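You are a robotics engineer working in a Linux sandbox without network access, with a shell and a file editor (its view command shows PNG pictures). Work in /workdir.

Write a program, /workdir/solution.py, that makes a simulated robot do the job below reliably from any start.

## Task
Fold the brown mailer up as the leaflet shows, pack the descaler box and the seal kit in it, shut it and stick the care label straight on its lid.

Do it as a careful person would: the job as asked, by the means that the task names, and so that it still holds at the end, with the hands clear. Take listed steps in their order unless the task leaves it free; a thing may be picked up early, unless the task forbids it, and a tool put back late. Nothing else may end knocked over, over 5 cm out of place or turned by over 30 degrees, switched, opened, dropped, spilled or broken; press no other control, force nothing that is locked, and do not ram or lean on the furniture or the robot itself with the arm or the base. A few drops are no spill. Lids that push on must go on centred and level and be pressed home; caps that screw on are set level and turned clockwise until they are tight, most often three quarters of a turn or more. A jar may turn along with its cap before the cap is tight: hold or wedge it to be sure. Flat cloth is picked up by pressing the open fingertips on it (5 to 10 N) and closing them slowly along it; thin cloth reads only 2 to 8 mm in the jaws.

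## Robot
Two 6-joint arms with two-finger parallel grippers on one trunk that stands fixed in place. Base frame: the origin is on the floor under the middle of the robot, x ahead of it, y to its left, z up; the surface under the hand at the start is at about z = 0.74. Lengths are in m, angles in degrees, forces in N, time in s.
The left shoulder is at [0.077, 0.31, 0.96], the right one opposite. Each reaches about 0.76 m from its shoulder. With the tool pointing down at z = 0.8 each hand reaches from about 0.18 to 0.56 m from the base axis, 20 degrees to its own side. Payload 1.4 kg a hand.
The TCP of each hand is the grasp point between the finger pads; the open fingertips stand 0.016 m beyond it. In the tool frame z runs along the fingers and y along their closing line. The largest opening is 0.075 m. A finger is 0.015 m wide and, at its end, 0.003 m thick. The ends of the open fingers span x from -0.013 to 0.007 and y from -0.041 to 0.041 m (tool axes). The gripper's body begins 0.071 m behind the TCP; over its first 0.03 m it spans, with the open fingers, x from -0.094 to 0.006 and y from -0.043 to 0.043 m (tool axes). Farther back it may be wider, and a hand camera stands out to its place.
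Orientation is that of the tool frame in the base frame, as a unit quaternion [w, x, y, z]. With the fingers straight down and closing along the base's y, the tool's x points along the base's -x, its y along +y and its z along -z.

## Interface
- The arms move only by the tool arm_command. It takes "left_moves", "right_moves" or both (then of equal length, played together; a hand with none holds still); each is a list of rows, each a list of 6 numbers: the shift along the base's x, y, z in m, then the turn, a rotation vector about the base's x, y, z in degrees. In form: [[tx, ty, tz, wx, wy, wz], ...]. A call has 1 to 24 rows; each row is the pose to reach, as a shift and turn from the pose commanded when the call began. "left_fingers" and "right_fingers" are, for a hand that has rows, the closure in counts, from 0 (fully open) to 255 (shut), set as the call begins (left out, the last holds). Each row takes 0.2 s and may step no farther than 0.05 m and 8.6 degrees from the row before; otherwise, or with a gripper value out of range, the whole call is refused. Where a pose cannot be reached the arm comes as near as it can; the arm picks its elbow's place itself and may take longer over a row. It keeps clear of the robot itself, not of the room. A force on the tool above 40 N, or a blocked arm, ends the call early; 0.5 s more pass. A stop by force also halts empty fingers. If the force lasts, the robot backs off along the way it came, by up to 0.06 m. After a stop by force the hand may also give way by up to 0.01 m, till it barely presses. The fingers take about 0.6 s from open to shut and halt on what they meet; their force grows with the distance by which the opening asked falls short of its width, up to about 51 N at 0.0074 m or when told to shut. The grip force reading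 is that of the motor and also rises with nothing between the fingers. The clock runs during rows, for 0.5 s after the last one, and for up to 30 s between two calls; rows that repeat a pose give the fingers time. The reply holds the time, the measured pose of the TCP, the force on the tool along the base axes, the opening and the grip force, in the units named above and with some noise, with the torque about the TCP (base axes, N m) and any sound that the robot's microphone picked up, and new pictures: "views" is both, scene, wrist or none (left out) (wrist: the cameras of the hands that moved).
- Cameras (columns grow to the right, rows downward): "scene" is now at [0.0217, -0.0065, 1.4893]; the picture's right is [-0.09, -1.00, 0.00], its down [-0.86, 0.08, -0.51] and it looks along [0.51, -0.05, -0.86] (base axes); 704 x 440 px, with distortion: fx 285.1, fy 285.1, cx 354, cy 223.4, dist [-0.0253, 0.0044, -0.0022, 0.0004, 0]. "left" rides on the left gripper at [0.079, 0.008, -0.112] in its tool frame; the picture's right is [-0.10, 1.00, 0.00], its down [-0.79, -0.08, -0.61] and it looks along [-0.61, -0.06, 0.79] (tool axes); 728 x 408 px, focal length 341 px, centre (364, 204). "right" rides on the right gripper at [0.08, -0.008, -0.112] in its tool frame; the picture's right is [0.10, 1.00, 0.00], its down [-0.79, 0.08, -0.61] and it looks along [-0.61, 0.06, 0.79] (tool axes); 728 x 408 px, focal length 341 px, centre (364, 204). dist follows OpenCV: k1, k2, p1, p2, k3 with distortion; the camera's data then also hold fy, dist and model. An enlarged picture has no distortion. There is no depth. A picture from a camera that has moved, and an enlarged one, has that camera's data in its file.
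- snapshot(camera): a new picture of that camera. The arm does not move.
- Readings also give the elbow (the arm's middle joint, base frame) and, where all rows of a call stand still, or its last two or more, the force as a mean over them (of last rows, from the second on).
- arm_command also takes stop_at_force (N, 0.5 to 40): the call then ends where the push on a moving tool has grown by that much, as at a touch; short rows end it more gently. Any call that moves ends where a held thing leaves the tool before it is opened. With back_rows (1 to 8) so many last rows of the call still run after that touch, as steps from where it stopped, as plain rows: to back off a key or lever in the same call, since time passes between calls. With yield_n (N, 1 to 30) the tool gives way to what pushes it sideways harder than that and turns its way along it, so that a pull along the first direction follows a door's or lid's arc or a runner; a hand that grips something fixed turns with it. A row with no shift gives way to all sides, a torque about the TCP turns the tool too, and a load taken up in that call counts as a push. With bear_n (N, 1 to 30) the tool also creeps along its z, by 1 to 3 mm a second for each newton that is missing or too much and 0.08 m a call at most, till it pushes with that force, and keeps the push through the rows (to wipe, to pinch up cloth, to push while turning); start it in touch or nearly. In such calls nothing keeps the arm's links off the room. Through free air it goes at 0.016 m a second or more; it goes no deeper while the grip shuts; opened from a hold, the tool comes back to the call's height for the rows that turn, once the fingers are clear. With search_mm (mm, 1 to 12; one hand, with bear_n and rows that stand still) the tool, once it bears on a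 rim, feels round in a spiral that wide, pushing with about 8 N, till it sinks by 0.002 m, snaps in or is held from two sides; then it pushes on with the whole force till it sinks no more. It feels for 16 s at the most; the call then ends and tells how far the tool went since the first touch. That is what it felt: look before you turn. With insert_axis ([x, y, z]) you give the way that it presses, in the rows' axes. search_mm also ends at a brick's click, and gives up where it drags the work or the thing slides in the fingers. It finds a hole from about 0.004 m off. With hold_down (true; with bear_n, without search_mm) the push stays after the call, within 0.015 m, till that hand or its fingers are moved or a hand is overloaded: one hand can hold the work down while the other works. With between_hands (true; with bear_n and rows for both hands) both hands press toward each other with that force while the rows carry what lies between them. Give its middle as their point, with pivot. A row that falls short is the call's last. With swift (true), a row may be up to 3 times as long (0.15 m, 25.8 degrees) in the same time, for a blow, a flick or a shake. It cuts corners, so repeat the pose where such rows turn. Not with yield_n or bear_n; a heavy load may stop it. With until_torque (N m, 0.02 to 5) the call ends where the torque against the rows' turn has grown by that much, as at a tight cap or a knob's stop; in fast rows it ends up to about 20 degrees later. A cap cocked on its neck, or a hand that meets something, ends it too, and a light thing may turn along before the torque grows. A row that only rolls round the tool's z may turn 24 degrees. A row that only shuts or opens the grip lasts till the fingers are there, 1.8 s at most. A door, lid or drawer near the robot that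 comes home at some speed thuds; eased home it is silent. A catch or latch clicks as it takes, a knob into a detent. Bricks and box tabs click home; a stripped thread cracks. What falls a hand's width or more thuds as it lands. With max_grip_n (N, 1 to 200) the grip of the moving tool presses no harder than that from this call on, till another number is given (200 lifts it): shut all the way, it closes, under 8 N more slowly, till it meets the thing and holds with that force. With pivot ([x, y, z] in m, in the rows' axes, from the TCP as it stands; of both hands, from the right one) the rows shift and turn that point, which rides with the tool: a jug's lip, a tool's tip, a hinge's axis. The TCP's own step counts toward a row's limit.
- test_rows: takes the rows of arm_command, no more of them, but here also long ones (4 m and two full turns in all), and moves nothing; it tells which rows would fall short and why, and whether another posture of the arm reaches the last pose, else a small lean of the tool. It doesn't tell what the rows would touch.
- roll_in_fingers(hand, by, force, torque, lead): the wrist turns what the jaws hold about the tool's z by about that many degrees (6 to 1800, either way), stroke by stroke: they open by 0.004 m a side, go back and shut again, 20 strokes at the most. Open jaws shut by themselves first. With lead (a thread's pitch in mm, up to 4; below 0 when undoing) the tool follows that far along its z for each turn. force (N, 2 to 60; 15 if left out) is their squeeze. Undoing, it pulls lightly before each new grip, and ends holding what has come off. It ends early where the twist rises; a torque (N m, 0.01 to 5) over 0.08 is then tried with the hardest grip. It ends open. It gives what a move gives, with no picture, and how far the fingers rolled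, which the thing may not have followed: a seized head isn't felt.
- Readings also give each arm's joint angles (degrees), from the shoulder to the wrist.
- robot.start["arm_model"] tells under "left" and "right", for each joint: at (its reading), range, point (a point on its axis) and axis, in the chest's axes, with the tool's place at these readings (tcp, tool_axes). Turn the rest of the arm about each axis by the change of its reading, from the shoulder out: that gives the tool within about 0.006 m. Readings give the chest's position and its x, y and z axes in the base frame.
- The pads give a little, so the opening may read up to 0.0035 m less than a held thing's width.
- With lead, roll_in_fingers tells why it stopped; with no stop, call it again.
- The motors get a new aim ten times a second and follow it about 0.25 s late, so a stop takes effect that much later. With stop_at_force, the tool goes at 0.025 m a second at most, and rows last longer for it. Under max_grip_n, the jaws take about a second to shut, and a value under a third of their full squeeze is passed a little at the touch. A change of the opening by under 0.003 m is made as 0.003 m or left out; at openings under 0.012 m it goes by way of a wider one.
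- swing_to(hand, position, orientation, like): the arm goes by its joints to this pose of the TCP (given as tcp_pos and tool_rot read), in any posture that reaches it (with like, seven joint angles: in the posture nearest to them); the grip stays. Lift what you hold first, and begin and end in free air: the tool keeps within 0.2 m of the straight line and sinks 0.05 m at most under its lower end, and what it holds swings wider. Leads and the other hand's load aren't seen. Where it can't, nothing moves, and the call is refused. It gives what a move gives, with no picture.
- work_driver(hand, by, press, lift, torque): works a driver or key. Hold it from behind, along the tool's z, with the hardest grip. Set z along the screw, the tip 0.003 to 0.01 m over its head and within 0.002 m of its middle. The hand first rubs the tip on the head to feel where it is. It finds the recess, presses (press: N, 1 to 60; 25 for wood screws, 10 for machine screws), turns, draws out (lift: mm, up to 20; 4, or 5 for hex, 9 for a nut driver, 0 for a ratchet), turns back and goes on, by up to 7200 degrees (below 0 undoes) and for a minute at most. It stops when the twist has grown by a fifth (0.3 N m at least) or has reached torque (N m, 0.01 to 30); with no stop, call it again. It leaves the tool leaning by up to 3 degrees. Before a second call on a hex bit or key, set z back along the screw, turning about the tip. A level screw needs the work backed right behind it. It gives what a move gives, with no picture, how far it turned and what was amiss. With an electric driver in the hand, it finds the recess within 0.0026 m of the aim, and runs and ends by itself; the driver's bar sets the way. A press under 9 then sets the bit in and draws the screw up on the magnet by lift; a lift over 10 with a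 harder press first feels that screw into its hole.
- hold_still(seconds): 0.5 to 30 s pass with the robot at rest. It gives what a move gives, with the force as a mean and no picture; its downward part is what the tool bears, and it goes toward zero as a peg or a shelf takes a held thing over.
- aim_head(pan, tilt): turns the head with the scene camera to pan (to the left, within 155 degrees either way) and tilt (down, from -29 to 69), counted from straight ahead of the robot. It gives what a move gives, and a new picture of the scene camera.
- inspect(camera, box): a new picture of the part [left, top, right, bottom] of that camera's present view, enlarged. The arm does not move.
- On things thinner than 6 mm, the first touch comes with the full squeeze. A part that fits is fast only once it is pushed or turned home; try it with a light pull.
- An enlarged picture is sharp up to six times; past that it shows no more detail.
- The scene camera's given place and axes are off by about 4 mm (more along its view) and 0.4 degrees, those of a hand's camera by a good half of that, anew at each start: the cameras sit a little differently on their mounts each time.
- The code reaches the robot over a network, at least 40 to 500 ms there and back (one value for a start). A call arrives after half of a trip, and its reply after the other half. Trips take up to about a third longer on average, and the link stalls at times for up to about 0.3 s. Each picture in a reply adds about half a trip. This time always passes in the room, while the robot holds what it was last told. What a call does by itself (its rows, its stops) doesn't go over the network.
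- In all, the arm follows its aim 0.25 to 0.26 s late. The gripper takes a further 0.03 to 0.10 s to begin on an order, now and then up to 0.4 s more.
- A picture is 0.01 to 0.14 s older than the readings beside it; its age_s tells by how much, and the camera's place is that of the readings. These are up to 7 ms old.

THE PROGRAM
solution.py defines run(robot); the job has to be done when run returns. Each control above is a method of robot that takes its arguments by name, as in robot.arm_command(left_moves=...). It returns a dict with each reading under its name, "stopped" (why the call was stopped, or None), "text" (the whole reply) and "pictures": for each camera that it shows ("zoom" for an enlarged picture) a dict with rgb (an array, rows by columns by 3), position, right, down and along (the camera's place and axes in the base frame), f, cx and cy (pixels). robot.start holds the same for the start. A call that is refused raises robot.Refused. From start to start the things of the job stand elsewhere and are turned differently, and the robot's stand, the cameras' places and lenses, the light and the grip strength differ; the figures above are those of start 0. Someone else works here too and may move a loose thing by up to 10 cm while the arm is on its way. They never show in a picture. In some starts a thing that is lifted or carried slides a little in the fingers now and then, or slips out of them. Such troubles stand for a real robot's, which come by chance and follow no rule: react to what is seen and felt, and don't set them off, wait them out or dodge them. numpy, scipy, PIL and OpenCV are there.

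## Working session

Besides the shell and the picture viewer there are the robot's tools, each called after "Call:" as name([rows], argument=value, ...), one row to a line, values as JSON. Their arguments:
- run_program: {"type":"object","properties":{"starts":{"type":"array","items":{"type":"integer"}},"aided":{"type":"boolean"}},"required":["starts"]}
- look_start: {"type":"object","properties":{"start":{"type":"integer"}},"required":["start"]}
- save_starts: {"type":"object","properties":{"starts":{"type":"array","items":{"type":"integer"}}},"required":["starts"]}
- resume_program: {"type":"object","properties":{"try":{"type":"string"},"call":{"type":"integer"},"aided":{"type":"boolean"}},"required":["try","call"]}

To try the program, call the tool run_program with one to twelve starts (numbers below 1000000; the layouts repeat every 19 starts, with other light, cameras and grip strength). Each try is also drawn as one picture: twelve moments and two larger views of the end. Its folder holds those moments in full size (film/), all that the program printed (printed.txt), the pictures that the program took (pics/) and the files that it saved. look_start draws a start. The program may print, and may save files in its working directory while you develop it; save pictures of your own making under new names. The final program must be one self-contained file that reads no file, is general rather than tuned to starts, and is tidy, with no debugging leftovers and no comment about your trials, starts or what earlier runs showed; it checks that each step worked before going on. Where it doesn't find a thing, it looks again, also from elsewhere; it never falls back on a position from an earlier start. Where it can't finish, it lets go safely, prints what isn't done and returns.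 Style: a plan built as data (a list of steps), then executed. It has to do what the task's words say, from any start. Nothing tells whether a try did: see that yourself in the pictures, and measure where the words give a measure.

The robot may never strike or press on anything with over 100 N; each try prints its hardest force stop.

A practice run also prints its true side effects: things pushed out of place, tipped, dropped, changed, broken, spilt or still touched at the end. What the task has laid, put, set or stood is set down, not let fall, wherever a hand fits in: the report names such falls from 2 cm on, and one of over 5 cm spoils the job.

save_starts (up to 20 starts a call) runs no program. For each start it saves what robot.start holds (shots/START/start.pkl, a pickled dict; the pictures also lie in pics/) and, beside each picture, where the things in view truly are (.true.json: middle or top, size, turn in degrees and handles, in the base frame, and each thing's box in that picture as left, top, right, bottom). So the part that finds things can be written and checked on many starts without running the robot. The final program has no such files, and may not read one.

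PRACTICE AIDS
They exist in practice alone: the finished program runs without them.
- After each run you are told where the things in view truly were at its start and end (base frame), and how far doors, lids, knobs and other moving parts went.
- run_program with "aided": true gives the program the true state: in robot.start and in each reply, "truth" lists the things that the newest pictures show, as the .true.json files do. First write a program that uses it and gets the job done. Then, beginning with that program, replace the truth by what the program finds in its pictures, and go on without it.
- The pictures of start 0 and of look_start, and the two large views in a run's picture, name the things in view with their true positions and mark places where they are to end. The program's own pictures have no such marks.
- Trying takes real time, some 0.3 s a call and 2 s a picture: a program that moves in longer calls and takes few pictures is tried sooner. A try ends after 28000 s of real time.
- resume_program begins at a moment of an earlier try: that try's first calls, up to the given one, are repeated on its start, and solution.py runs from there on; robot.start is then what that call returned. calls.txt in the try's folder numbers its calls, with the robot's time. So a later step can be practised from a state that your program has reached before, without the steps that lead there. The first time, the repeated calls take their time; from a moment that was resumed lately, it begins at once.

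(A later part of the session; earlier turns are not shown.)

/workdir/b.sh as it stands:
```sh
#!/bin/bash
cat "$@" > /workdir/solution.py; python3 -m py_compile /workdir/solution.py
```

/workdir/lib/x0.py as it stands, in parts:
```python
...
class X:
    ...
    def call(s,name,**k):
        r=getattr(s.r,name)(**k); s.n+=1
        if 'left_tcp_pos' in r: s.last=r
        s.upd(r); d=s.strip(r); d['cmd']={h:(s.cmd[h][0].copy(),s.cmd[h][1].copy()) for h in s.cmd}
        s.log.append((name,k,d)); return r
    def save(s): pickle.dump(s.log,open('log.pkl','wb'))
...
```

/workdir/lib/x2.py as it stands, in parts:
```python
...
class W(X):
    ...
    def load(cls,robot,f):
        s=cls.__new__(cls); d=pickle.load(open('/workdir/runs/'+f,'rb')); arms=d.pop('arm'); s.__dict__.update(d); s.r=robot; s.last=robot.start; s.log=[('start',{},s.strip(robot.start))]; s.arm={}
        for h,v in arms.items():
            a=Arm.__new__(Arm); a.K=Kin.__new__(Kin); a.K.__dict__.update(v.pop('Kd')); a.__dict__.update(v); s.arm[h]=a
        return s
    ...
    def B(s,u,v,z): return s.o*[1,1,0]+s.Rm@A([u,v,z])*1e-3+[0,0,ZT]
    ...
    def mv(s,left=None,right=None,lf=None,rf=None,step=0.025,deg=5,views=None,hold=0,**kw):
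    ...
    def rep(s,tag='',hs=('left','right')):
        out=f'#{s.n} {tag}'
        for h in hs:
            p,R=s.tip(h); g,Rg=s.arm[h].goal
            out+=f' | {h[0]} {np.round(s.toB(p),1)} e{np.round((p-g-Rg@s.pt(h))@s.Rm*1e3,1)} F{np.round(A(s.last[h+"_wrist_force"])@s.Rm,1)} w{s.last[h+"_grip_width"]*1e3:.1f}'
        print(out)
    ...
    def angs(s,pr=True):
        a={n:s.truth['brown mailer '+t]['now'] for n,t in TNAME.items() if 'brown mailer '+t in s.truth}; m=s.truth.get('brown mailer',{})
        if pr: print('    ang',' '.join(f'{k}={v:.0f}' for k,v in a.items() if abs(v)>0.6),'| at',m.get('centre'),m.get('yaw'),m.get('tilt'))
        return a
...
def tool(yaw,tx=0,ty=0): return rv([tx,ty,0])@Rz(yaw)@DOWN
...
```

```bash
cd /workdir; cat lib/x0.py lib/x1.py lib/x2.py
```

```text
import numpy as np, pickle, json, time, cv2
from scipy.spatial.transform import Rotation as Rot
np.set_printoptions(precision=4,suppress=True,linewidth=200)
def q2R(q): return Rot.from_quat([q[1],q[2],q[3],q[0]]).as_matrix()
def R2q(R):
    x,y,z,w=Rot.from_matrix(R).as_quat(); return [float(w),float(x),float(y),float(z)]
def rv(v): return Rot.from_rotvec(np.radians(v)).as_matrix()
def rvec(R): return np.degrees(Rot.from_matrix(R).as_rotvec())
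def Rx(a): return rv([a,0,0])
def Ry(a): return rv([0,a,0])
def Rz(a): return rv([0,0,a])
DOWN=np.diag([-1.,1,-1])
A=np.array
class X:
    def __init__(s,robot):
        s.r=robot; s.last=robot.start; s.log=[('start',{},s.strip(robot.start))]; s.n=0
        s.cmd={h:s.read(h) for h in('left','right')}
        s.truth={}; s.upd(robot.start)
    def strip(s,r):
        d={k:v for k,v in r.items() if k!='pictures'}
        d['pictures']={c:{k:v for k,v in p.items() if k!='rgb'} for c,p in r.get('pictures',{}).items()}
        return d
    def upd(s,r):
        for t in r.get('truth') or []: s.truth[t['name']]=t
    def call(s,name,**k):
        r=getattr(s.r,name)(**k); s.n+=1
        if 'left_tcp_pos' in r: s.last=r
        s.upd(r); d=s.strip(r); d['cmd']={h:(s.cmd[h][0].copy(),s.cmd[h][1].copy()) for h in s.cmd}
        s.log.append((name,k,d)); return r
    def save(s): pickle.dump(s.log,open('log.pkl','wb'))
    def read(s,h): return A(s.last[h+'_tcp_pos'],float),q2R(s.last[h+'_tool_rot'])
    def path(s,h,wps,step=0.03,deg=6):
        p,R=s.cmd[h]; out=[]
        for (p1,R1) in wps:
            p1=A(p1,float); w=rvec(R1@R.T)
            n=int(max(1,np.ceil(np.linalg.norm(p1-p)/step-1e-6),np.ceil(np.linalg.norm(w)/deg-1e-6)))
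            out+=[(p+(p1-p)*k/n,rv(w*k/n)@R) for k in range(1,n+1)]; p,R=p1,R1
        return out
    def go(s,left=None,right=None,lf=None,rf=None,step=0.03,deg=6,views=None,hold=0,**kw):
        P={h:s.path(h,w,step,deg) for h,w in(('left',left),('right',right)) if w is not None}
        for h,f in(('left',lf),('right',rf)):
            if f is not None and h not in P: P[h]=[s.cmd[h]]
        n=max(len(v) for v in P.values())+hold
        for h in P: P[h]+=[P[h][-1]]*(n-len(P[h]))
        for i in range(0,n,24):
            k=dict(kw)
            for h in P:
                p0,R0=s.cmd[h]
                k[h+'_moves']=[[float(x) for x in list(p-p0)+list(rvec(R@R0.T))] for p,R in P[h][i:i+24]]
                s.cmd[h]=P[h][i:i+24][-1]
            if lf is not None:k['left_fingers']=int(lf)
            if rf is not None:k['right_fingers']=int(rf)
            if views and i+24>=n:k['views']=views
            r=s.call('arm_command',**k)
            extra=[l for l in r['text'].split('\n') if not l.split(':')[0] in KNOWN]
            if r['stopped'] or extra: print('  !!',s.n,r['stopped'],extra)
            if r['stopped']:
                for h in P: s.cmd[h]=s.read(h)
                break
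        return r
    def show(s,h,tag=''):
        p,R=s.read(h); pc,Rc=s.cmd[h]; r=s.last
        print(f'#{s.n} t={r["t"]} {tag} {h[0]} p',p,'err',np.round((p-pc)*1e3,1),np.round(rvec(R@Rc.T),1),'F',r[h+'_wrist_force'],'w',r[h+'_grip_width'],'q',r[h+'_joint angles'])
KNOWN={'t','chest position','chest axes','head pan, tilt'}|{h+k for h in('left','right') for k in('_tcp_pos','_tool_rot','_wrist_force','_torque','_grip_width','_grasp_force','_joint angles','_elbow','_mean force'," joints allow a turn about the tool's z of")}
def proj(c,P):
    d=np.atleast_2d(P)-c['position']; z=d@c['along']; x=d@c['right']/z; y=d@c['down']/z
    if 'dist' in c:
        k1,k2,p1,p2,k3=c['dist']; r2=x*x+y*y; g=1+k1*r2+k2*r2*r2+k3*r2**3
        x,y=x*g+2*p1*x*y+p2*(r2+2*x*x),y*g+p1*(r2+2*y*y)+2*p2*x*y
    return np.stack([c['cx']+c['f']*x,c['cy']+c.get('fy',c['f'])*y],-1)
def boxof(c,P,m=5):
    u=proj(c,P); H,W=c['rgb'].shape[:2]
    return [int(max(0,u[:,0].min()-m)),int(max(0,u[:,1].min()-m)),int(min(W,u[:,0].max()+m)),int(min(H,u[:,1].max()+m))]
def mirror(P): return [(-a,b) for a,b in P]
EAR=[(78.4,47.8),(115.5,47.8),(119.8,52),(119.8,86.8),(95,101.4),(78.4,102.4)]
WING=[(72.8,106),(80,106.9),(89,110),(97.5,115.5),(106,123),(114,132.5),(122.5,144),(122.5,171.5),(72.8,189)]
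TUCK=[(68.7,194),(68.7,225),(67,233.5),(62.3,240.6),(55,245.3),(46.7,247)]
NOTCH=[(10.3,-103.8),(9,-98.7),(5.2,-95),(0,-93.6),(-5.2,-95),(-9,-98.7),(-10.3,-103.8)]
# name: parent, pivot, axis, polygon
PAN={'base':(None,(0,0),(1,0),[(-80.6,-46),(80.6,-46),(80.6,46),(-80.6,46)]),
 'front':('base',(0,-46),(-1,0),[(-78.4,-46),(78.4,-46),(78.4,-103.8)]+NOTCH+[(-78.4,-103.8)]),
 'back':('base',(0,46),(1,0),[(-78.4,46),(78.4,46),(78.4,103.8),(-78.4,103.8)]),
 'lid':('back',(0,103.8),(1,0),[(-72.8,103.8),(72.8,103.8),(72.8,194),(-72.8,194)]),
 'tuck':('lid',(0,194),(1,0),TUCK+mirror(TUCK)[::-1])}
for sd,sg in(('R',1),('L',-1)):
    m=lambda P:[(sg*a,b) for a,b in P]
    PAN['fe'+sd]=('front',(sg*78.4,0),(0,-sg),m([(a,-b) for a,b in EAR]))
    PAN['be'+sd]=('back',(sg*78.4,0),(0,-sg),m(EAR))
    PAN['wing'+sd]=('lid',(sg*72.8,0),(0,-sg),m(WING))
    PAN['out'+sd]=('base',(sg*80.6,0),(0,-sg),m([(80.6,-46.8),(138.7,-46.8),(138.7,46.8),(80.6,46.8)]))
    PAN['top'+sd]=('out'+sd,(sg*138.7,0),(0,-sg),m([(138.7,-43.7),(143.7,-43.5),(143.7,43.5),(138.7,43.7)]))
    PAN['in'+sd]=('top'+sd,(sg*143.7,0),(0,-sg),m([(143.7,-43.5),(199.6,-41),(199.6,41),(143.7,43.5)]))
TNAME={'front':'front wall','back':'back wall','lid':'lid','tuck':'tuck flap'}
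for sd,w in(('R','right'),('L','left')):
    TNAME.update({'fe'+sd:w+' front ear','be'+sd:w+' back ear','wing'+sd:w+' lid wing','out'+sd:w+' outer wall','top'+sd:w+' wall top','in'+sd:w+' inner wall'})
def frames(ang):
    F={}
    for n,(par,pv,ax,_) in PAN.items():
        if par is None: F[n]=(np.eye(3),np.zeros(3)); continue
        R=rv(A([ax[0],ax[1],0.])*ang.get(n,0)); p=A([pv[0],pv[1],0])*1e-3; Rp,tp=F[par]
        F[n]=(Rp@R,Rp@(p-R@p)+tp)
    return F
def polys(ang):
    F=frames(ang); return {n:A([(a,b,0) for a,b in PAN[n][3]])*1e-3@F[n][0].T+F[n][1] for n in PAN}
def flat_outline():
    H=NOTCH[3::-1]+[(78.4,-103.8)]+[(a,-b) for a,b in EAR[:0:-1]]+[(115.5,-46.8),(138.7,-46.8),(138.7,-43.7),(199.6,-41),(199.6,41),(138.7,43.7),(138.7,46.8),(115.5,46.8)]+EAR[1:]+WING[1:]+[(72.8,194)]+TUCK
    return A([(a,b,0.7) for a,b in H+mirror(H)[:0:-1]])*1e-3
class Kin:
    def __init__(s,m,chest):
        ix=[0,1,3,4,5,6]; s.ix=ix
        s.q0=A(m['at'])[ix]; s.pt=A(m['point'])[ix]+chest; ax=A(m['axis'],float)[ix]; s.ax=ax/np.linalg.norm(ax,axis=1)[:,None]
        s.lim=A(m['range'])[ix]; s.tcp=A(m['tcp'])+chest; U,_,V=np.linalg.svd(A(m['tool_axes']).T); s.R0=U@V
    def fk(s,q,full=False):
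        R=np.eye(3); t=np.zeros(3); P=[]; W=[]
        Rs=Rot.from_rotvec(s.ax*np.radians(q-s.q0)[:,None]).as_matrix()
        for i in range(6):
            P.append(R@s.pt[i]+t); W.append(R@s.ax[i])
            t=t+R@(s.pt[i]-Rs[i]@s.pt[i]); R=R@Rs[i]
        p=R@s.tcp+t
        return (p,R@s.R0,A(P),A(W)) if full else (p,R@s.R0)
    def jac(s,q):
        p,R,P,W=s.fk(q,True); return np.vstack([np.cross(W,p-P).T,W.T])
    def ik(s,p,R,q=None,n=60):
        q=s.q0.copy() if q is None else A(q,float)
        for _ in range(n):
            p1,R1,P,W=s.fk(q,True); e=np.r_[p-p1,0.2*np.radians(rvec(R@R1.T))]
            if np.linalg.norm(e)<1e-5: break
            J=np.vstack([np.cross(W,p1-P).T,0.2*W.T]); d=np.degrees(J.T@np.linalg.solve(J@J.T+1e-4*np.eye(6),e))
            q=np.clip(q+d*min(1,20/np.abs(d).max()),s.lim[:,0],s.lim[:,1])
        return q,np.linalg.norm(e)
from scipy.optimize import least_squares
from scipy.ndimage import map_coordinates
ZT=0.74
def cardness(rgb):
    f=cv2.GaussianBlur(rgb.astype(np.float32),(0,0),0.7)+8
    return np.log(f[...,0]/f[...,1])*0.6+np.log(f[...,0]/f[...,2])*0.4, f.mean(2)
def samples(P,step=0.003):
    S=[];T=[]
    for a,b in zip(P,np.roll(P,-1,0)):
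        L=np.linalg.norm(b-a)
        if L<0.006: continue
        n=max(1,int(L/step))
        for k in range(n): S.append(a+(b-a)*(k+.5)/n); T.append((b-a)/L)
    return A(S),A(T)
def movecam(c,x):
    d=dict(c); R=rv(x[3:6]); d['position']=c['position']+x[:3]*1e-3
    for k in('right','down','along'): d[k]=R@c[k]
    return d
def fitflat(c,view,x,prior,ranges):
    """view(x)->(camera, origin, rotation)"""
    S0,T0=samples(flat_outline()); N0=np.cross(T0,[0,0,1]); x0=x.copy()
    cn,br=cardness(c['rgb'])
    def pr(x,P):
        d,o,Rm=view(x); return proj(d,P@Rm.T+o)
    for rg in ranges:
        u=pr(x,S0); t=pr(x,S0+T0*1e-3)-u; t/=np.linalg.norm(t,axis=1)[:,None]; n=np.c_[t[:,1],-t[:,0]]
        n*=np.sign(((pr(x,S0+N0*1e-3)-u)*n).sum(1))[:,None]
        k=np.arange(-rg-3,rg+3.1,0.5); Q=u[:,None]+n[:,None]*k[None,:,None]-0.5
        v=map_coordinates(cn,[Q[...,1],Q[...,0]],order=1,cval=np.nan); b=map_coordinates(br,[Q[...,1],Q[...,0]],order=1,cval=np.nan)
        g=v[:,:-8]-v[:,8:]; g[(np.minimum(b[:,:-8],b[:,8:])<70)|~np.isfinite(g)]=0
        d,o,Rm=view(x)
        i=g.argmax(1); gm=g.max(1); ok=(gm>0.12)&((S0@Rm.T+o-d['position'])@d['along']>0.02)
        wg=np.clip(g-0.6*gm[:,None],0,None)*(np.abs(np.arange(g.shape[1])[None]-i[:,None])<8); off=(wg*k[4:-4]).sum(1)/(wg.sum(1)+1e-9)
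        tg=u+n*off[:,None]
        if ok.sum()<30: return None
        f=lambda x:np.r_[((pr(x,S0[ok])-tg[ok])*n[ok]).sum(1),(x-x0)/prior]
        r=least_squares(f,x,loss='cauchy',f_scale=max(0.5,rg/6)); x=r.x
    res=r.fun[:-len(x)]
    return x,int((np.abs(res)<1).sum()),r.jac.T@r.jac
KP=A([80,80,80,20,10,10.])
BAND=A([.14,.4,.24,.33,.22,.18])
class Arm:
    PRIOR=A([.7,.7,.7,2,2,2.5]+[6,6,4,.6,.6,.6]+[2,2,2,.22,.22,.22]+[.06,.08,.35])
    def __init__(s,h,start):
        s.h=h; s.K=Kin(start['arm_model'][h],A(start['chest position'])); s.th=np.zeros(len(s.PRIOR)); s.obs=[]
        s.q=s.K.q0.copy(); s.dir=np.zeros(6); s.bias=np.zeros(6); s.goal=None
    def grav(s,q):
        p,R,P,W=s.K.fk(q,True)
        com=A([(P[1]+P[2])/2,(P[2]+P[3])/2,(P[3]+P[4])/2,P[5],P[5]+R[:,2]*0.05]); m=A([1.47,.98,.47,.4,.6])
        return A([np.cross(com[j-1:]-P[j],[0,0,-9.81])@W[j]@m[j-1:] for j in(1,2,3)])
    def fk(s,q,th=None,g=None):
        th=s.th if th is None else th; q=q+th[:6]; q[1:4]+=th[18:21]*(s.grav(q) if g is None else g)
        p,R=s.K.fk(q); B=rv(th[9:12]); o=s.K.pt[1]
        return o+th[6:9]*1e-3+B@(p-o),B@R
    def jq(s,r):
        return s.K.ik(A(r[s.h+'_tcp_pos']),q2R(r[s.h+'_tool_rot']),A(r[s.h+'_joint angles'])[s.K.ix],n=3)[0]
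    def pose(s,r): return s.fk(s.jq(r))
    def ik(s,p,R,q):
        for _ in range(3):
            pn,Rn=s.K.fk(q); pt,Rt=s.fk(q)
            q,e=s.K.ik(pn+p-pt,R@Rt.T@Rn,q)
        return q,e
    def camera(s,c,r,th=None,q=None,g=None):
        th=s.th if th is None else th; q=s.jq(r) if q is None else q
        p0,R0=A(r[s.h+'_tcp_pos']),s.K.fk(q)[1]; p,R=s.fk(q,th,g); d=dict(c)
        d['position']=p+R@(R0.T@(c['position']-p0)+th[12:15]*1e-3); M=R@rv(th[15:18])@R0.T
        for k in('right','down','along'): d[k]=M@c[k]
        return d
    def see(s,r,o,Rm):
        c=r['pictures'][s.h]; c0=s.camera(c,r)
        fit=fitflat(c,lambda x:(movecam(c0,x),o,Rm),np.zeros(6),A([20,20,20,4,4,4.]),(40,25,12,6,4,3) if len(s.obs)<3 else (15,8,4,3))
        if fit is None or fit[1]<140: print('  cal: bad view'); return None
        x,n,I=fit; d=movecam(c0,x); del d['rgb']
        lever=(s.pose(r)[0]-d['position'])*1e3*np.pi/180; G=np.eye(6); G[:3,3:]=-np.cross(np.eye(3),lever).T
        C=np.linalg.inv(I)*1.0+G@np.diag(A([.5,.5,.4,.12,.12,.12])**2)@G.T
        q=s.jq(r)
        s.obs.append(({k:v for k,v in c.items() if k!='rgb'},{s.h+'_tcp_pos':r[s.h+'_tcp_pos']},q,s.grav(q),d,np.linalg.inv(np.linalg.cholesky(C))))
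        s.solve(); return (x[:3]+np.cross(x[3:],lever)).round(1),x[3:].round(2),n
    def solve(s):
        ax=lambda c:A([c['right'],c['down'],c['along']]).T
        def f(th):
            out=[(th-s.MEAN)/s.PRIOR]
            for c,r,q,g,d,W in s.obs:
                e=s.camera(c,r,th,q,g); M=ax(e)@ax(d).T
                out.append(W@np.r_[(e['position']-d['position'])*1e3,np.degrees(A([M[2,1]-M[1,2],M[0,2]-M[2,0],M[1,0]-M[0,1]])/2)])
            return np.concatenate(out)
        s.th=least_squares(f,s.th,loss='soft_l1',f_scale=2,max_nfev=6).x
    MEAN=A([0]*18+[.05,.08,.35])
TIP=A([0.0005,0,0.016])
class W(X):
    def __init__(s,robot):
        X.__init__(s,robot); s.arm={h:Arm(h,robot.start) for h in('left','right')}; s.scx=np.zeros(6); s.o=None
        for h,a in s.arm.items(): a.goal=a.pose(s.last)
    def dump(s,name='state'):
        pickle.dump({k:v for k,v in s.__dict__.items() if k not in('r','last','log','arm')}|{'arm':{h:{k:v for k,v in a.__dict__.items() if k!='K'}|{'Kd':a.K.__dict__} for h,a in s.arm.items()}},open(f'{name}_{s.n}.pkl','wb'))
    @classmethod
    def load(cls,robot,f):
        s=cls.__new__(cls); d=pickle.load(open('/workdir/runs/'+f,'rb')); arms=d.pop('arm'); s.__dict__.update(d); s.r=robot; s.last=robot.start; s.log=[('start',{},s.strip(robot.start))]; s.arm={}
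        for h,v in arms.items():
            a=Arm.__new__(Arm); a.K=Kin.__new__(Kin); a.K.__dict__.update(v.pop('Kd')); a.__dict__.update(v); s.arm[h]=a
        return s
    def tip(s,h):
        p,R=s.arm[h].pose(s.last); return p+R@s.pt(h),R
    def pt(s,h): return getattr(s.arm[h],'pt',TIP)
    def use(s,h,y=0,x=0,z=0): s.arm[h].pt=TIP+A([x,y,z])*1e-3
    def B(s,u,v,z): return s.o*[1,1,0]+s.Rm@A([u,v,z])*1e-3+[0,0,ZT]
    def toB(s,p): return (p-s.o*[1,1,0]-[0,0,ZT])@s.Rm*1e3
    def plan(s,h,wps,step,deg):
        a=s.arm[h]; TIP=s.pt(h); p,R=a.goal; p=p+R@TIP; F=getattr(a,'F',np.zeros(3)); out=[]
        for wp in wps:
            p1=A(wp[0],float); R1=R if wp[1] is None else wp[1]; w=rvec(R1@R.T); F1=s.Rm@A(wp[2],float) if len(wp)>2 else np.zeros(3)
            n=int(max(1,np.ceil(np.linalg.norm(p1-p)/step-1e-6),np.ceil(np.linalg.norm(w)/deg-1e-6),np.ceil(np.linalg.norm(F1-F)/2)))
            out+=[(p+(p1-p)*k/n,rv(w*k/n)@R,F+(F1-F)*k/n) for k in range(1,n+1)]; p,R,F=p1,R1,F1
        return [(p-R@TIP,R,F) for p,R,F in out]
    def mv(s,left=None,right=None,lf=None,rf=None,step=0.025,deg=5,views=None,hold=0,**kw):
        P={h:s.plan(h,w,step,deg) for h,w in(('left',left),('right',right)) if w is not None}
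        C={}
        for h,path in P.items():
            a=s.arm[h]; C[h]=[]
            for p,R,F in path:
                q,e=a.ik(p,R,a.q)
                if e>2e-3: print('  IK fail',h,s.toB(p).round(),q.round(),round(e,4))
                a.dir=np.clip(a.dir+(q-a.q)/0.15,-1,1); a.q=q
                push=np.degrees(a.K.jac(q).T@np.r_[F,np.cross(R@s.pt(h),F)]/KP)
                C[h].append(a.K.fk(np.clip(q+a.dir*BAND+a.bias+push,a.K.lim[:,0]+.1,a.K.lim[:,1]-.1)))
            a.goal=path[-1][:2]; a.F=path[-1][2]
        r=s.go(left=C.get('left'),right=C.get('right'),lf=lf,rf=rf,step=0.049,deg=8.5,views=views,hold=hold,**kw)
        if r['stopped']:
            for h in P: s.arm[h].goal=s.arm[h].pose(s.last); s.arm[h].q=s.arm[h].jq(s.last)
        return r
    def rep(s,tag='',hs=('left','right')):
        out=f'#{s.n} {tag}'
        for h in hs:
            p,R=s.tip(h); g,Rg=s.arm[h].goal
            out+=f' | {h[0]} {np.round(s.toB(p),1)} e{np.round((p-g-Rg@s.pt(h))@s.Rm*1e3,1)} F{np.round(A(s.last[h+"_wrist_force"])@s.Rm,1)} w{s.last[h+"_grip_width"]*1e3:.1f}'
        print(out)
    def zoom(s,P=None,m=5):
        if P is None: P=[s.B(u,v,z) for u in(-200,200) for v in(-105,250) for z in(0,)]+[s.B(0,50,200)]
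        s.truth={}
        r=s.call('inspect',camera='scene',box=boxof(s.sc,P,m)); return movecam(r['pictures']['zoom'],s.scx)
    def angs(s,pr=True):
        a={n:s.truth['brown mailer '+t]['now'] for n,t in TNAME.items() if 'brown mailer '+t in s.truth}; m=s.truth.get('brown mailer',{})
        if pr: print('    ang',' '.join(f'{k}={v:.0f}' for k,v in a.items() if abs(v)>0.6),'| at',m.get('centre'),m.get('yaw'),m.get('tilt'))
        return a
    def locate(s,first=False):
        c=s.zoom([s.B(u,v,0) for u in(-205,205) for v in(-110,110)]+[s.B(u,250,0) for u in(-125,125)],m=10); o,Rm=s.o,s.Rm
        view=lambda x:(movecam(c,x[3:]),o+[x[0]*1e-3,x[1]*1e-3,0],Rz(x[2])@Rm)
        k=1 if first else 1e-3
        x,n,I=fitflat(c,view,np.zeros(9),A([50,50,10]+list(k*A([3,3,4,.3,.3,.3]))),(30,15,8,4,3))
        _,s.o,s.Rm=view(x)
        if first: s.scx=x[3:]
        print('locate',s.o,np.degrees(np.arctan2(s.Rm[1,0],s.Rm[0,0])).round(2),n,x[3:].round(2))
PARK={'left':([0.27,0.40,0.93],DOWN),'right':([0.27,-0.40,0.93],DOWN)}
def tool(yaw,tx=0,ty=0): return rv([tx,ty,0])@Rz(yaw)@DOWN
def calibrate(x):
    m=x.truth['brown mailer']; c=A(m['centre']); x.o=c*[1,1,0]+[0,0,0.7408]; x.Rm=Rz(m['yaw'])
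    x.mv(left=[PARK['left']],right=[PARK['right']])
    r=x.call('aim_head',pan=float(np.degrees(np.arctan2(c[1],c[0])))/2,tilt=62); x.sc=r['pictures']['scene']
    x.locate(True); mid=x.B(0,45,0)
    for h,sg in(('right',1),('left',-1)):
        for yaw,tx,ty,d in[(0,15,-10,.12),(-30,30,0,.09),(20,0,-25,.08),(60,35,5,.10),(100,10,-25,.09),(130,25,10,.1),(80,-15,0,.09),(30,-10,15,.1)]:
            R=tool(sg*yaw,sg*tx,ty); al=R@A([-.35,0,.94]); cam=mid-al*(d+.12)/-al[2]; p=cam-R@A([.08,0,-.128])
            q,e=x.arm[h].ik(p-R@TIP,R,x.arm[h].q)
            if e>1e-4 or p[2]<0.78: print('skip',h,yaw,p); continue
            r=x.mv(**{h:[(p,R)]},views='wrist',deg=7,step=.035,hold=1); print(h,yaw,x.arm[h].see(r,x.o,x.Rm),end=''); x.rep(hs=[h])
        print(x.arm[h].th.round(2))
        x.mv(**{h:[(x.tip(h)[0]*[1,1,0]+[0,0,.88],None),PARK[h]]})
```

```bash
cd /workdir; cat exp/e4.py; ls start0/pics shots/14 shots/14/pics scratch; cat tools/util.py tools/montage.py
```

```text
def run(robot):
    x=W.load(robot,'005_start14/state_19.pkl'); B=x.B; t0=time.time()
    try:
        RL=tool(0,-25); RR=tool(0,0)
        x.mv(left=[(B(-60,10,80),RL),(B(-60,10,10),RL),(B(-60,10,1.5),RL),(B(-60,10,1.5),RL,(0,0,-6))],right=[(B(128,70,80),RR),(B(128,70,20),RR)],lf=255,rf=255); x.rep()
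        for f,tilt,Fh,st in[(0,-8,3,4),(0,-4,3,4),(0,0,3,4),(0,3,3,4),(0,6,3,4),(0,0,2,4),(0,0,1,4),(0,0,5,4),(0,-4,5,4),(0,0,3,1.5),(0,0,3,15),(255,0,3,4),(255,-4,3,4)]:
            x.use('right',y=0 if f else -37.5)
            RR=tool(0,tilt); e=122 if f else 119
            x.mv(right=[(B(e+8,70,15),RR),(B(e+4,70,4),RR),(B(e+3,70,0),RR,(0,0,-.5))],step=.005,hold=1,rf=f); p1=x.toB(x.tip('right')[0])
            x.mv(right=[(B(e,70,0),RR,(-Fh,0,-.5))],step=.001,hold=1); p2=x.toB(x.tip('right')[0]);F=A(x.last['right_wrist_force'])@x.Rm
            x.mv(right=[(B(e-2,70,14),RR,(-Fh,0,0))],step=st*1e-3,views='wrist'); p3=x.toB(x.tip('right')[0]); a=x.angs(0)
            x.mv(right=[(B(e+12,70,14),RR),(B(e+12,70,20),RR)],views='wrist' if a.get('beR')>2 else None); b=x.angs(0)
            print(f,tilt,Fh,st,p1.round(1),p2.round(1),F.round(1),p3.round(1),a.get('beR'),b.get('beR'))
            x.mv(right=[(B(112,70,20),RR),(B(112,70,1.5),RR,(0,0,-2)),(B(112,70,15),RR)],step=.01)
        print(time.time()-t0)
    finally: x.save()
scratch:
a.png
b.png
calib.pkl
f_0_left.png
f_0_right.png
f_10_left.png
f_10_right.png
f_11_left.png
f_11_right.png
f_12_left.png
f_12_right.png
f_13_left.png
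f_13_right.png
f_14_left.png
f_14_right.png
f_15_left.png
f_15_right.png
f_16_left.png
f_16_right.png
f_17_left.png
f_17_right.png
f_18_left.png
f_18_right.png
f_1_left.png
f_1_right.png
f_2_left.png
f_2_right.png
f_3_left.png
f_3_right.png
f_4_left.png
f_4_right.png
f_5_left.png
f_5_right.png
f_6_left.png
f_6_right.png
f_7_left.png
f_7_right.png
f_8_left.png
f_8_right.png
f_9_left.png
f_9_right.png
m0.png
m1.png
t.py

shots/14:
pics
start.pkl

shots/14/pics:
000_left.json
000_left.png
000_left.true.json
000_right.json
000_right.png
000_right.true.json
000_scene.json
000_scene.png
000_scene.true.json

start0/pics:
000_left.json
000_left.png
000_right.json
000_right.png
000_scene.json
000_scene.png
import sys,json,pickle,cv2,numpy as np
sys.path.insert(0,'/workdir/lib'); sys.path.insert(0,'/workdir/tools')
from x0 import *
from montage import montage
def loadpic(path):
    path=path.replace('.png','')
    c=json.load(open(path+'.json'))
    for k in('position','right','down','along','dist'):
        if k in c:c[k]=np.array(c[k],float)
    c['rgb']=cv2.imread(path+'.png')[:,:,::-1].copy(); return c
def rectify(c,o,ex,ey,x0,x1,y0,y1,res):
    xs=np.arange(x0,x1,res); ys=np.arange(y1,y0,-res); X_,Y_=np.meshgrid(xs,ys)
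    P=o+X_[...,None]*ex+Y_[...,None]*ey
    u=proj(c,P.reshape(-1,3)).reshape(*X_.shape,2).astype(np.float32)-0.5
    return cv2.remap(c['rgb'],u[...,0],u[...,1],cv2.INTER_CUBIC)
def grid(im,x0,x1,y0,y1,res,step=0.01):
    im=im.copy(); ov=im.copy()
    for x in np.arange(np.ceil(x0/step)*step,x1,step):
        i=int(round((x-x0)/res)); cv2.line(ov,(i,0),(i,im.shape[0]),(0,0,255),1); cv2.putText(im,str(int(round(x*1e3))),(i+1,10),0,0.33,(0,0,0),1);cv2.putText(ov,str(int(round(x*1e3))),(i+1,10),0,0.33,(0,0,0),1)
    for y in np.arange(np.ceil(y0/step)*step,y1,step):
        i=int(round((y1-y)/res)); cv2.line(ov,(0,i),(im.shape[1],i),(0,0,255),1); cv2.putText(im,str(int(round(y*1e3))),(1,i-1),0,0.33,(0,0,0),1);cv2.putText(ov,str(int(round(y*1e3))),(1,i-1),0,0.33,(0,0,0),1)
    return cv2.addWeighted(im,0.75,ov,0.25,0)
exec(open('/workdir/lib/x1.py').read())
from scipy.optimize import least_squares
from scipy.ndimage import map_coordinates
def cardness(rgb):
    f=cv2.GaussianBlur(rgb.astype(np.float32),(0,0),0.7)+8
    return np.log(f[...,0]/f[...,1])*0.6+np.log(f[...,0]/f[...,2])*0.4, f.mean(2)
def samples(P,step=0.003):
    S=[];T=[]
    for a,b in zip(P,np.roll(P,-1,0)):
        L=np.linalg.norm(b-a)
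        if L<0.006: continue
        n=max(1,int(L/step))
        for k in range(n): S.append(a+(b-a)*(k+.5)/n); T.append((b-a)/L)
    return A(S),A(T)
def fitcam(c,o,Rm,ranges=(40,25,12,6,4,3),dbg=None):
    S,T=samples(flat_outline()); S=S@Rm.T+o; T=T@Rm.T; N=np.cross(T,[0,0,1])
    cn,br=cardness(c['rgb']); H,W=cn.shape
    def cam(x):
        d=dict(c); R=rv(x[3:]); d['position']=c['position']+x[:3]*1e-3
        for k in('right','down','along'): d[k]=R@c[k]
        return d
    x=np.zeros(6)
    for rg in ranges:
        d=cam(x); u=proj(d,S); t=proj(d,S+T*1e-3)-u; t/=np.linalg.norm(t,axis=1)[:,None]; n=np.c_[t[:,1],-t[:,0]]
        n*=np.sign(((proj(d,S+N*1e-3)-u)*n).sum(1))[:,None]
        k=np.arange(-rg-3,rg+3.1,0.5); Q=u[:,None]+n[:,None]*k[None,:,None]-0.5
        v=map_coordinates(cn,[Q[...,1],Q[...,0]],order=1,cval=np.nan); b=map_coordinates(br,[Q[...,1],Q[...,0]],order=1,cval=np.nan)
        g=v[:,:-8]-v[:,8:]; g[(np.minimum(b[:,:-8],b[:,8:])<70)|~np.isfinite(g)]=0
        i=g.argmax(1); gm=g.max(1); ok=(gm>0.12)&((S-d['position'])@d['along']>0.02)
        wg=np.clip(g-0.6*gm[:,None],0,None)*(np.abs(np.arange(g.shape[1])[None]-i[:,None])<8); off=(wg*k[4:-4]).sum(1)/(wg.sum(1)+1e-9)
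        tg=u+n*off[:,None]
        if ok.sum()<30: return None
        f=lambda x:np.r_[((proj(cam(x),S[ok])-tg[ok])*n[ok]).sum(1),x[:3]/20,x[3:]/4]
        r=least_squares(f,x,loss='cauchy',f_scale=max(0.5,rg/6)); x=r.x
    res=r.fun[:-6]
    if dbg:
        im=c['rgb'][:,:,::-1].copy()
        for p in proj(cam(x),S): cv2.circle(im,(int(p[0]),int(p[1])),1,(255,0,0),-1)
        for p in proj(c,S): cv2.circle(im,(int(p[0]),int(p[1])),1,(0,0,255),-1)
        cv2.imwrite(dbg,im)
    cov=np.linalg.inv(r.jac.T@r.jac)
    return x,int((np.abs(res)<1).sum()),float(np.median(np.abs(res))),np.sqrt(np.diag(cov))
def truepose(things):
    T={t['name']:t for t in things}; m=T['brown mailer']; a=[];b=[];P=polys({})
    return A(m['centre'])*[1,1,0]+[0,0,0.7408],Rz(m['yaw'])
import sys, cv2, numpy as np
def montage(files, cols, out, scale=1.0, labels=None):
    ims=[cv2.imread(f) if isinstance(f,str) else f for f in files]
    ims=[cv2.resize(i,None,fx=scale,fy=scale,interpolation=cv2.INTER_AREA if scale<1 else cv2.INTER_CUBIC) for i in ims]
    h=max(i.shape[0] for i in ims); w=max(i.shape[1] for i in ims)
    rows=(len(ims)+cols-1)//cols
    M=np.zeros((rows*h,cols*w,3),np.uint8)
    for k,i in enumerate(ims):
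        i=i.copy()
        if labels is not None: cv2.putText(i,str(labels[k]),(4,16),0,0.55,(0,255,255),2)
        M[k//cols*h:k//cols*h+i.shape[0],k%cols*w:k%cols*w+i.shape[1]]=i
    cv2.imwrite(out,M)
if __name__=='__main__':
    out=sys.argv[1]; cols=int(sys.argv[2]); sc=float(sys.argv[3]); f=sys.argv[4:]
    montage(f,cols,out,sc,[x.split('/')[-1] for x in f])
```

View /workdir/start0/pics/000_scene.png

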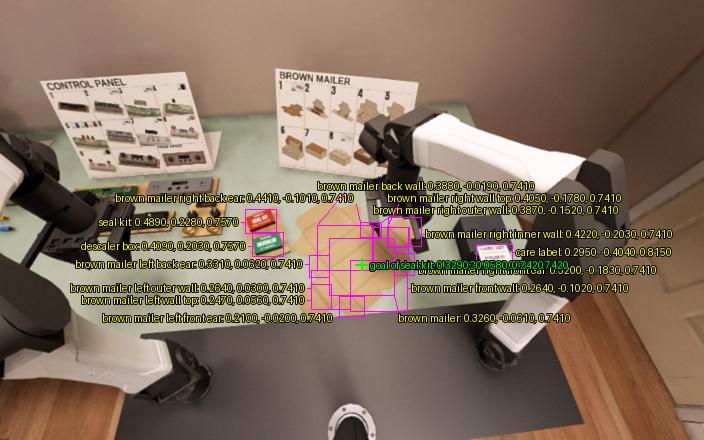

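```bash
cd /workdir; cat > exp/e5.py <<'EOF'
def run(robot):
    x=W.load(robot,'005_start14/state_19.pkl'); B=x.B; t0=time.time()
    c=lambda a:np.cos(np.radians(a)); s=lambda a:np.sin(np.radians(a))
    try:
        RL=tool(0,-25); RR=tool(0,-4)
        x.mv(left=[(B(-60,10,80),RL),(B(-60,10,10),RL),(B(-60,10,1.5),RL),(B(-60,10,1.5),RL,(0,0,-6))],right=[(B(128,70,80),RR),(B(128,70,20),RR)],lf=255,rf=255); x.rep()
        def look(tag):
            r=x.call('snapshot',camera='right'); a=x.angs(0); print('   ',tag,'t',r.get('t',x.last['t']),'beR',a.get('beR'),'back',a.get('back'))
            return a.get('beR')
        def pt(th):
            if th<=45: return (B(81.4+41.4*c(th),70,41.4*s(th)-1),RR,(-3,0,0))
            if th<=90: return (B(81.4+41.4*c(th),70,28),RR,(-3*max(0,(70-th)/25),0,0))
            return (B(81.4+28*c(th),70,28*s(th)+2),RR)
        e=122
        x.mv(right=[(B(e+8,70,15),RR),(B(e+4,70,4),RR),(B(e+3,70,0),RR,(0,0,-.5))],step=.005,hold=1)
        x.mv(right=[(B(e,70,0),RR,(-4,0,-.5))],step=.001,hold=1); x.rep(hs=['right'])
        now=0
        for tgt,hold in[(45,0),(45,10),(70,0),(90,0),(90,10),(120,0),(150,0),(175,0),(175,10)]:
            x.mv(right=[pt(t) for t in np.linspace(now+5,tgt,max(2,int((tgt-now)/8)))],step=.005,hold=1); x.rep(str(tgt),hs=['right']); a=look('held')
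            if hold: x.call('hold_still',seconds=hold); look('held later')
            x.mv(right=[(B(100,70,35),RR),(B(130,70,35),RR)],step=.02); now=look('free')
            x.call('hold_still',seconds=3); now=look('3s')
            x.call('hold_still',seconds=20); now=look('23s')
            x.mv(right=[(B(130,70,min(28,41.4*s(min(now,90))-4)),RR)],step=.01)
        print(time.time()-t0)
    finally: x.save()
EOF
./b.sh lib/x[012].py exp/e5.py
```

```text
(no output)
```

Call:
resume_program(try="005_start14", call=19, aided=true)

```text
start 14: the program ran to its end; ended at 393 s after 95 calls; force stops 0; side effects: cs box is still touched; picture: runs/012_start14/film.png
truly, at the start (base frame, m): brown mailer middle [0.319, -0.082, 0.741], turned -91.0 degrees; descaler box middle [0.352, 0.183, 0.757], turned -109.0 degrees; brown mailer inside top [0.323, -0.082, 0.742], turned -91.0 degrees; seal kit middle [0.433, 0.159, 0.757], turned -104.0 degrees; care label middle [0.389, -0.513, 0.815], turned -55.0 degrees; brown mailer right inner wall middle [0.316, -0.253, 0.741], turned to -0.0 degrees (shut 90.0, open 0.0); brown mailer right wall top middle [0.316, -0.223, 0.741], turned to -0.0 degrees (shut 90.0, open 0.0); brown mailer right outer wall middle [0.317, -0.192, 0.741], turned to -0.0 degrees (shut 90.0, open 0.0); brown mailer right front ear middle [0.244, -0.178, 0.741], turned to -0.0 degrees (shut 90.0, open 0.0); brown mailer right back ear middle [0.39, -0.181, 0.741], turned to 0.0 degrees (shut 90.0, open 0.0); trim ring middle [0.481, 0.39, 0.758], turned -90.0 degrees; trim ring middle [0.481, 0.32, 0.758], turned -90.0 degrees; brown mailer right lid wing middle [0.467, -0.178, 0.741], turned to 0.0 degrees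 (shut 90.0, open 0.0); brown mailer front wall middle [0.245, -0.08, 0.741], turned to 0.0 degrees (shut 90.0, open 0.0); brown mailer back wall middle [0.394, -0.083, 0.741], turned to -0.0 degrees (shut 90.0, open 0.0); panel dial middle [0.529, 0.39, 0.756], turned -90.0 degrees
truly, at the end (base frame, m): brown mailer middle [0.32, -0.082, 0.741], turned -91.0 degrees; descaler box middle [0.352, 0.183, 0.757], turned -109.0 degrees; brown mailer inside top [0.324, -0.082, 0.742], turned -91.0 degrees; seal kit middle [0.433, 0.159, 0.757], turned -104.0 degrees; brown mailer right back ear middle [0.392, -0.181, 0.741], turned to 0.8 degrees (shut 90.0, open 0.0); brown mailer left outer wall middle [0.321, 0.028, 0.741], turned to 0.0 degrees (shut 90.0, open 0.0); brown mailer right wall top middle [0.319, -0.223, 0.741], turned to -0.0 degrees (shut 90.0, open 0.0); brown mailer left back ear middle [0.394, 0.015, 0.741], turned to 0.0 degrees (shut 90.0, open 0.0); brown mailer right outer wall middle [0.319, -0.192, 0.741], turned to 0.0 degrees (shut 90.0, open 0.0); brown mailer left wall top middle [0.322, 0.059, 0.741], turned to -0.0 degrees (shut 90.0, open 0.0); brown mailer right inner wall middle [0.319, -0.254, 0.741], turned to -0.0 degrees (shut 90.0, open 0.0); brown mailer right lid wing middle [0.469, -0.177, 0.741], turned to -0.0 degrees (shut 90.0, open 0.0); brown mailer back wall middle [0.395, -0.083, 0.741], turned to 0.0 degrees (shut 90.0, open 0.0); brown mailer left front ear middle [0.248, 0.017, 0.741], turned to 0.0 degrees (shut 90.0, open 0.0); brown mailer left inner wall middle [0.322, 0.09, 0.741], turned to -0.0 degrees (shut 90.0, open 0.0); brown mailer front wall middle [0.246, -0.081, 0.741], turned to 0.0 degrees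 (shut 90.0, open 0.0)
truly, parts that move: brown mailer right inner wall turns from 90 (shut) to 0 (open) degrees: -0 at the start, -0 to -0 on the way, -0 at the end; brown mailer right wall top turns from 90 (shut) to 0 (open) degrees: -0 at the start, -0 to -0 on the way, -0 at the end; brown mailer right outer wall turns from 90 (shut) to 0 (open) degrees: -0 at the start, -0 to -0 on the way, 0 at the end; brown mailer right front ear turns from 90 (shut) to 0 (open) degrees: -0 at the start, -0 to -0 on the way, -0 at the end; brown mailer right back ear turns from 90 (shut) to 0 (open) degrees: 0 at the start, 0 to 1 on the way, 0.8 at the end; brown mailer right lid wing turns from 90 (shut) to 0 (open) degrees: 0 at the start, 0 to 0 on the way, -0 at the end; brown mailer front wall turns from 90 (shut) to 0 (open) degrees: 0 at the start, 0 to 0 on the way, 0 at the end; brown mailer back wall turns from 90 (shut) to 0 (open) degrees: -0 at the start, -0 to -0 on the way, 0 at the end
#21  | l [-60.6   9.5   0.7] e[-0.6 -0.5 -0.8] F[0.2 0.  7.4] w0.0 | r [126.1  68.9  17.4] e[-1.9 -1.1 -2.6] F[0.5 0.9 0.4] w0.0
#23  | r [119.4  68.6   1.2] e[-2.6 -1.4  1.2] F[3.4 0.6 1.7] w0.0
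#24 45 | r [98.7 71.2 28.6] e[-12.    1.2   0.4] F[ 0.6 -0.6  0.2] w0.0
    held t 64.4 beR -0.0 back 0.0
    free t 66.1 beR -0.0 back 0.0
    3s t 69.9 beR -0.0 back 0.0
    23s t 90.7 beR -0.0 back 0.0
#33 45 | r [97.2 70.6 29.4] e[-13.4   0.6   1.1] F[-0.5 -0.9 -0.7] w0.0
    held t 95.1 beR 0.3 back 0.0
    held later t 105.9 beR 0.3 back 0.0
    free t 107.5 beR 0.3 back 0.0
    3s t 111.3 beR 0.3 back 0.0
    23s t 132.1 beR 0.3 back 0.0
#44 70 | r [94.6 69.2 27.1] e[-1.  -0.8 -0.9] F[ 2.7 -3.8  0.5] w0.0
    held t 137.8 beR 0.0 back 0.0
    free t 139.2 beR 0.0 back 0.0
    3s t 143.0 beR 0.0 back 0.0
    23s t 163.8 beR 0.0 back 0.0
#53 90 | r [79.8 69.3 28. ] e[-1.6 -0.7 -0. ] F[ 0.  -1.4 -0.2] w0.0
    held t 170.5 beR 0.0 back 0.0
    free t 171.9 beR 0.0 back 0.0
    3s t 175.7 beR 0.0 back 0.0
    23s t 196.5 beR 0.0 back 0.0
#62 90 | r [81.  68.7 28.1] e[-0.4 -1.3  0.1] F[ 1.2 -1.4 -0.3] w0.0
    held t 203.2 beR 0.2 back 0.0
    held later t 214.0 beR 0.2 back 0.0
    free t 215.4 beR 0.2 back 0.0
    3s t 219.2 beR 0.2 back 0.0
    23s t 240.0 beR 0.2 back 0.0
#74 120 | r [65.9 70.6 25.8] e[-1.5  0.6 -0.5] F[ 0.3 -1.9  1.2] w0.0
    held t 248.0 beR 0.3 back 0.0
    free t 249.6 beR 0.3 back 0.0
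    3s t 253.4 beR 0.3 back 0.0
    23s t 274.2 beR 0.3 back 0.0
#84 150 | r [56.  69.4 16.9] e[-1.1 -0.6  0.9] F[ 1.9 -0.9 -0.1] w0.0
    held t 282.9 beR 0.6 back 0.0
    free t 284.8 beR 0.6 back 0.0
    3s t 288.6 beR 0.6 back 0.0
    23s t 309.3 beR 0.6 back 0.0
#94 175 | r [52.6 70.6  5.8] e[-0.9  0.6  1.4] F[ 1.  -1.1 -0.1] w0.0
    held t 318.7 beR 1.0 back 0.0
    free t 320.6 beR 1.0 back 0.0
    3s t 324.3 beR 1.0 back 0.0
    23s t 345.1 beR 0.9 back 0.0
#104 175 | r [51.7 70.7  5. ] e[-1.8  0.7  0.6] F[-0.7 -0.2  1.5] w0.0
    held t 354.3 beR 0.8 back 0.0
    held later t 365.1 beR 0.8 back 0.0
    free t 367.0 beR 0.8 back 0.0
    3s t 370.8 beR 0.8 back 0.0
    23s t 391.6 beR 0.8 back 0.0
152.39352750778198
```

```bash
cd /workdir; cat runs/011_start14/printed.txt | cut -c1-200; cat runs/010_start14/printed.txt | cut -c1-200 | tail -30
```

```text
#21  | l [-60.6   8.9   1. ] e[-0.6 -1.1 -0.5] F[ 0.3 -0.1  7.5] w0.0 | r [125.3  68.4  17.2] e[-2.7 -1.6 -2.8] F[ 0.5 -0.1 -0.1] w0.0
0 -8 3 4 [125.7  70.6  12.2] [123.7  70.   13.1] [5.8 0.3 8.6] [105.9  67.2  14.3] 0.0 0.0
0 -4 3 4 [123.8  71.1   7.5] [107.3  68.2   4.4] [ 3.  -5.6  5.3] [104.1  70.4  12.6] 0.1 0.1
0 0 3 4 [123.2  67.5   2.3] [117.5  68.7   1.8] [3.1 0.5 2.1] [104.3  70.6  13.9] 0.6 0.6
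0 3 3 4 [123.4  67.6   1. ] [117.3  67.6   1.2] [3.1 0.4 2.1] [115.7  67.2  13.7] 16.6 0.9
0 6 3 4 [123.4  70.3   1. ] [116.9  69.6   1.3] [ 4.  -1.   1.2] [115.2  69.6  14.5] 18.0 2.3
0 0 2 4 [122.8  71.7   2.5] [117.5  70.5   2.1] [ 2.9 -1.1  1.1] [114.   69.1  13.7] 3.1 3.1
0 0 1 4 [124.8  67.2   2.7] [118.4  67.9   2.7] [ 0.9 -1.3  1.2] [115.6  70.3  13.8] 5.0 5.0
0 0 5 4 [124.6  69.9   2.6] [116.4  69.4   1.9] [ 5.2 -0.5  2.3] [114.1  69.3  15.1] 19.7 3.8
0 -4 5 4 [123.6  70.9   7.2] [96.5 70.6  2.5] [ 2.  -1.3  2.5] [92.9 72.  13.7] 3.2 3.2
0 0 3 1.5 [125.2  66.4   2.4] [116.9  67.4   2. ] [ 3.4 -1.   1. ] [115.2  67.7  12.3] 17.0 4.4
0 0 3 15 [123.8  67.9   1.9] [116.6  68.7   1.7] [2.4 0.3 1.9] [114.8  68.2  13.8] 19.6 4.8
255 0 3 4 [126.5  68.    0.8] [119.5  67.8   1. ] [3.7 0.4 1.6] [116.6  67.6  14. ] 20.8 5.4
255 -4 3 4 [125.7  68.9   0.9] [119.6  68.8   1.3] [3.1 0.1 1.4] [116.8  68.3  14.6] 21.8 6.1
62.126561641693115
#21  | l [-60.6   8.9   1. ] e[-0.6 -1.1 -0.5] F[ 0.3 -0.1  7.5] w0.0 | r [125.3  68.4  17.2] e[-2.7 -1.6 -2.8] F[ 0.5 -0.1 -0.1] w0.0
255 8 3 [126.4  69.    1.2] [119.3  67.8   1.6] [ 3.2 -1.7  2.3] [110.8  68.8   9.4] -0.0
255 15 3 [125.9  68.8   1.6] [119.1  67.1   1.7] [ 3.  -1.9  2.5] [111.2  68.7   9.2] 0.1
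255 25 3 [126.4  69.2   2. ] [118.5  68.7   2.6] [2.5 0.1 1.4] [110.4  67.7  10.2] -0.0
255 8 5 [126.4  69.9   0.9] [118.1  69.2   1.5] [ 4.8 -0.7  2.4] [100.5  69.5  11.5] 0.1
0 3 3 [122.8  71.5   0.8] [116.4  71.4   1.2] [3.1 0.8 0.1] [116.4  71.3   6.2] 6.1
0 10 3 [124.6  69.    1.4] [116.6  69.2   1.2] [ 2.4 -2.7  2.2] [111.9  68.    7.9] 0.4
0 20 3 [124.4  69.6   1.7] [116.2  67.8   2.3] [2.5 0.  1.7] [107.5  68.9   9.5] -0.0
0 30 3 [124.9  69.9   2.5] [115.5  69.3   3.6] [2.8 0.7 2.2] [107.6  67.9  10.4] -0.0
0 45 3 [124.4  69.4   3.1] [116.3  68.8   4.2] [3.7 2.9 0.3] [109.5  66.9  12. ] -0.0
0 10 1.5 [124.   70.2   1.3] [117.5  69.9   1.6] [1.4 0.3 1.9] [115.2  71.8   8.4] 0.0
0 20 1.5 [124.7  69.3   2. ] [117.2  67.5   2.3] [1.5 0.4 1.3] [114.2  69.6   7.7] -0.0
0 20 5 [125.2  67.4   2. ] [115.5  66.6   2.5] [ 4.5 -0.1  0.7] [102.2  63.9  11.2] 0.2
64.59923076629639
```

```bash
cd /workdir; python3 - <<'EOF'
import pickle
L=pickle.load(open('runs/011_start14/log.pkl','rb'))
for n,k,d in L[15:32]:
    t={t['name']:t for t in d.get('truth') or []}
    print(n,k.get('views'),len(t),t.get('brown mailer right back ear',{}).get('now'),t.get('brown mailer right back ear',{}).get('centre'),d['t'])
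print(L[19][2]['truth'][:3])
print(L[19][2]['text'])
EOF
```

```text
arm_command wrist 16 0.6 [0.391, -0.181, 0.741] 81.0
arm_command None 16 0.6 [0.391, -0.181, 0.741] 82.4
arm_command None 16 -0.0 [0.391, -0.181, 0.741] 84.2
arm_command None 16 -0.0 [0.391, -0.181, 0.741] 86.5
arm_command None 16 -0.0 [0.391, -0.181, 0.741] 87.9
arm_command wrist 16 16.6 [0.391, -0.18, 0.747] 89.4
arm_command wrist 16 0.9 [0.391, -0.181, 0.741] 90.7
arm_command None 16 0.6 [0.391, -0.181, 0.741] 92.6
arm_command None 16 0.6 [0.391, -0.181, 0.741] 94.8
arm_command None 16 0.6 [0.391, -0.181, 0.741] 96.2
arm_command wrist 16 18.0 [0.391, -0.18, 0.747] 97.7
arm_command wrist 16 2.3 [0.391, -0.181, 0.742] 99.0
arm_command None 16 2.1 [0.391, -0.181, 0.742] 100.9
arm_command None 16 2.1 [0.391, -0.181, 0.742] 103.1
arm_command None 16 1.9 [0.391, -0.181, 0.742] 104.5
arm_command wrist 16 3.1 [0.391, -0.181, 0.742] 106.0
arm_command wrist 16 3.1 [0.391, -0.181, 0.742] 107.1
[{'name': 'brown mailer', 'centre': [0.319, -0.082, 0.741], 'size': [0.161, 0.092, 0.002], 'yaw': -91.0, 'tilt': 0, 'foot_top_z': [0.74, 0.742]}, {'name': 'descaler box', 'centre': [0.352, 0.183, 0.757], 'size': [0.078, 0.048, 0.018], 'yaw': -109.0, 'tilt': 0, 'foot_top_z': [0.748, 0.766]}, {'name': 'brown mailer inside', 'top': [0.323, -0.082, 0.742], 'size': [0.122, 0.066], 'yaw': -91.0}]
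t: 87.9
left_tcp_pos: [0.3296, -0.0195, 0.7605]
left_tool_rot: [-0.002, 0.001, 0.972, -0.234]
left_wrist_force: [0.3, 0.0, 7.9]
left_torque: [0.03, -0.01, 0.01]
left_grip_width: 0.0
left_grasp_force: 39.2
left_joint angles: [37.8, 42.1, 0.0, 106.4, 14.4, 68.7, 40.9]
left_elbow: [0.2159, 0.179, 1.156]
right_tcp_pos: [0.3847, -0.1611, 0.7584]
right_tool_rot: [0.0, 0.022, 0.999, 0.046]
right_wrist_force: [0.3, -3.1, 2.1]
right_torque: [-0.11, -0.01, -0.02]
right_grip_width: 0.075
right_grasp_force: 0.4
right_joint angles: [18.3, 40.7, 0.0, 103.1, 34.4, 85.0, 20.9]
right_elbow: [0.2429, -0.2401, 1.16]
right joints allow a turn about the tool's z of: [100.0, -140.0]
chest position: [-0.0002, -0.0, 0.9601]
chest axes: [[1.0, 0.0, 0.0001], [0.0, 1.0, 0.0], [-0.0001, 0.0, 1.0]]
head pan, tilt: [-7.2, 62.1]
```

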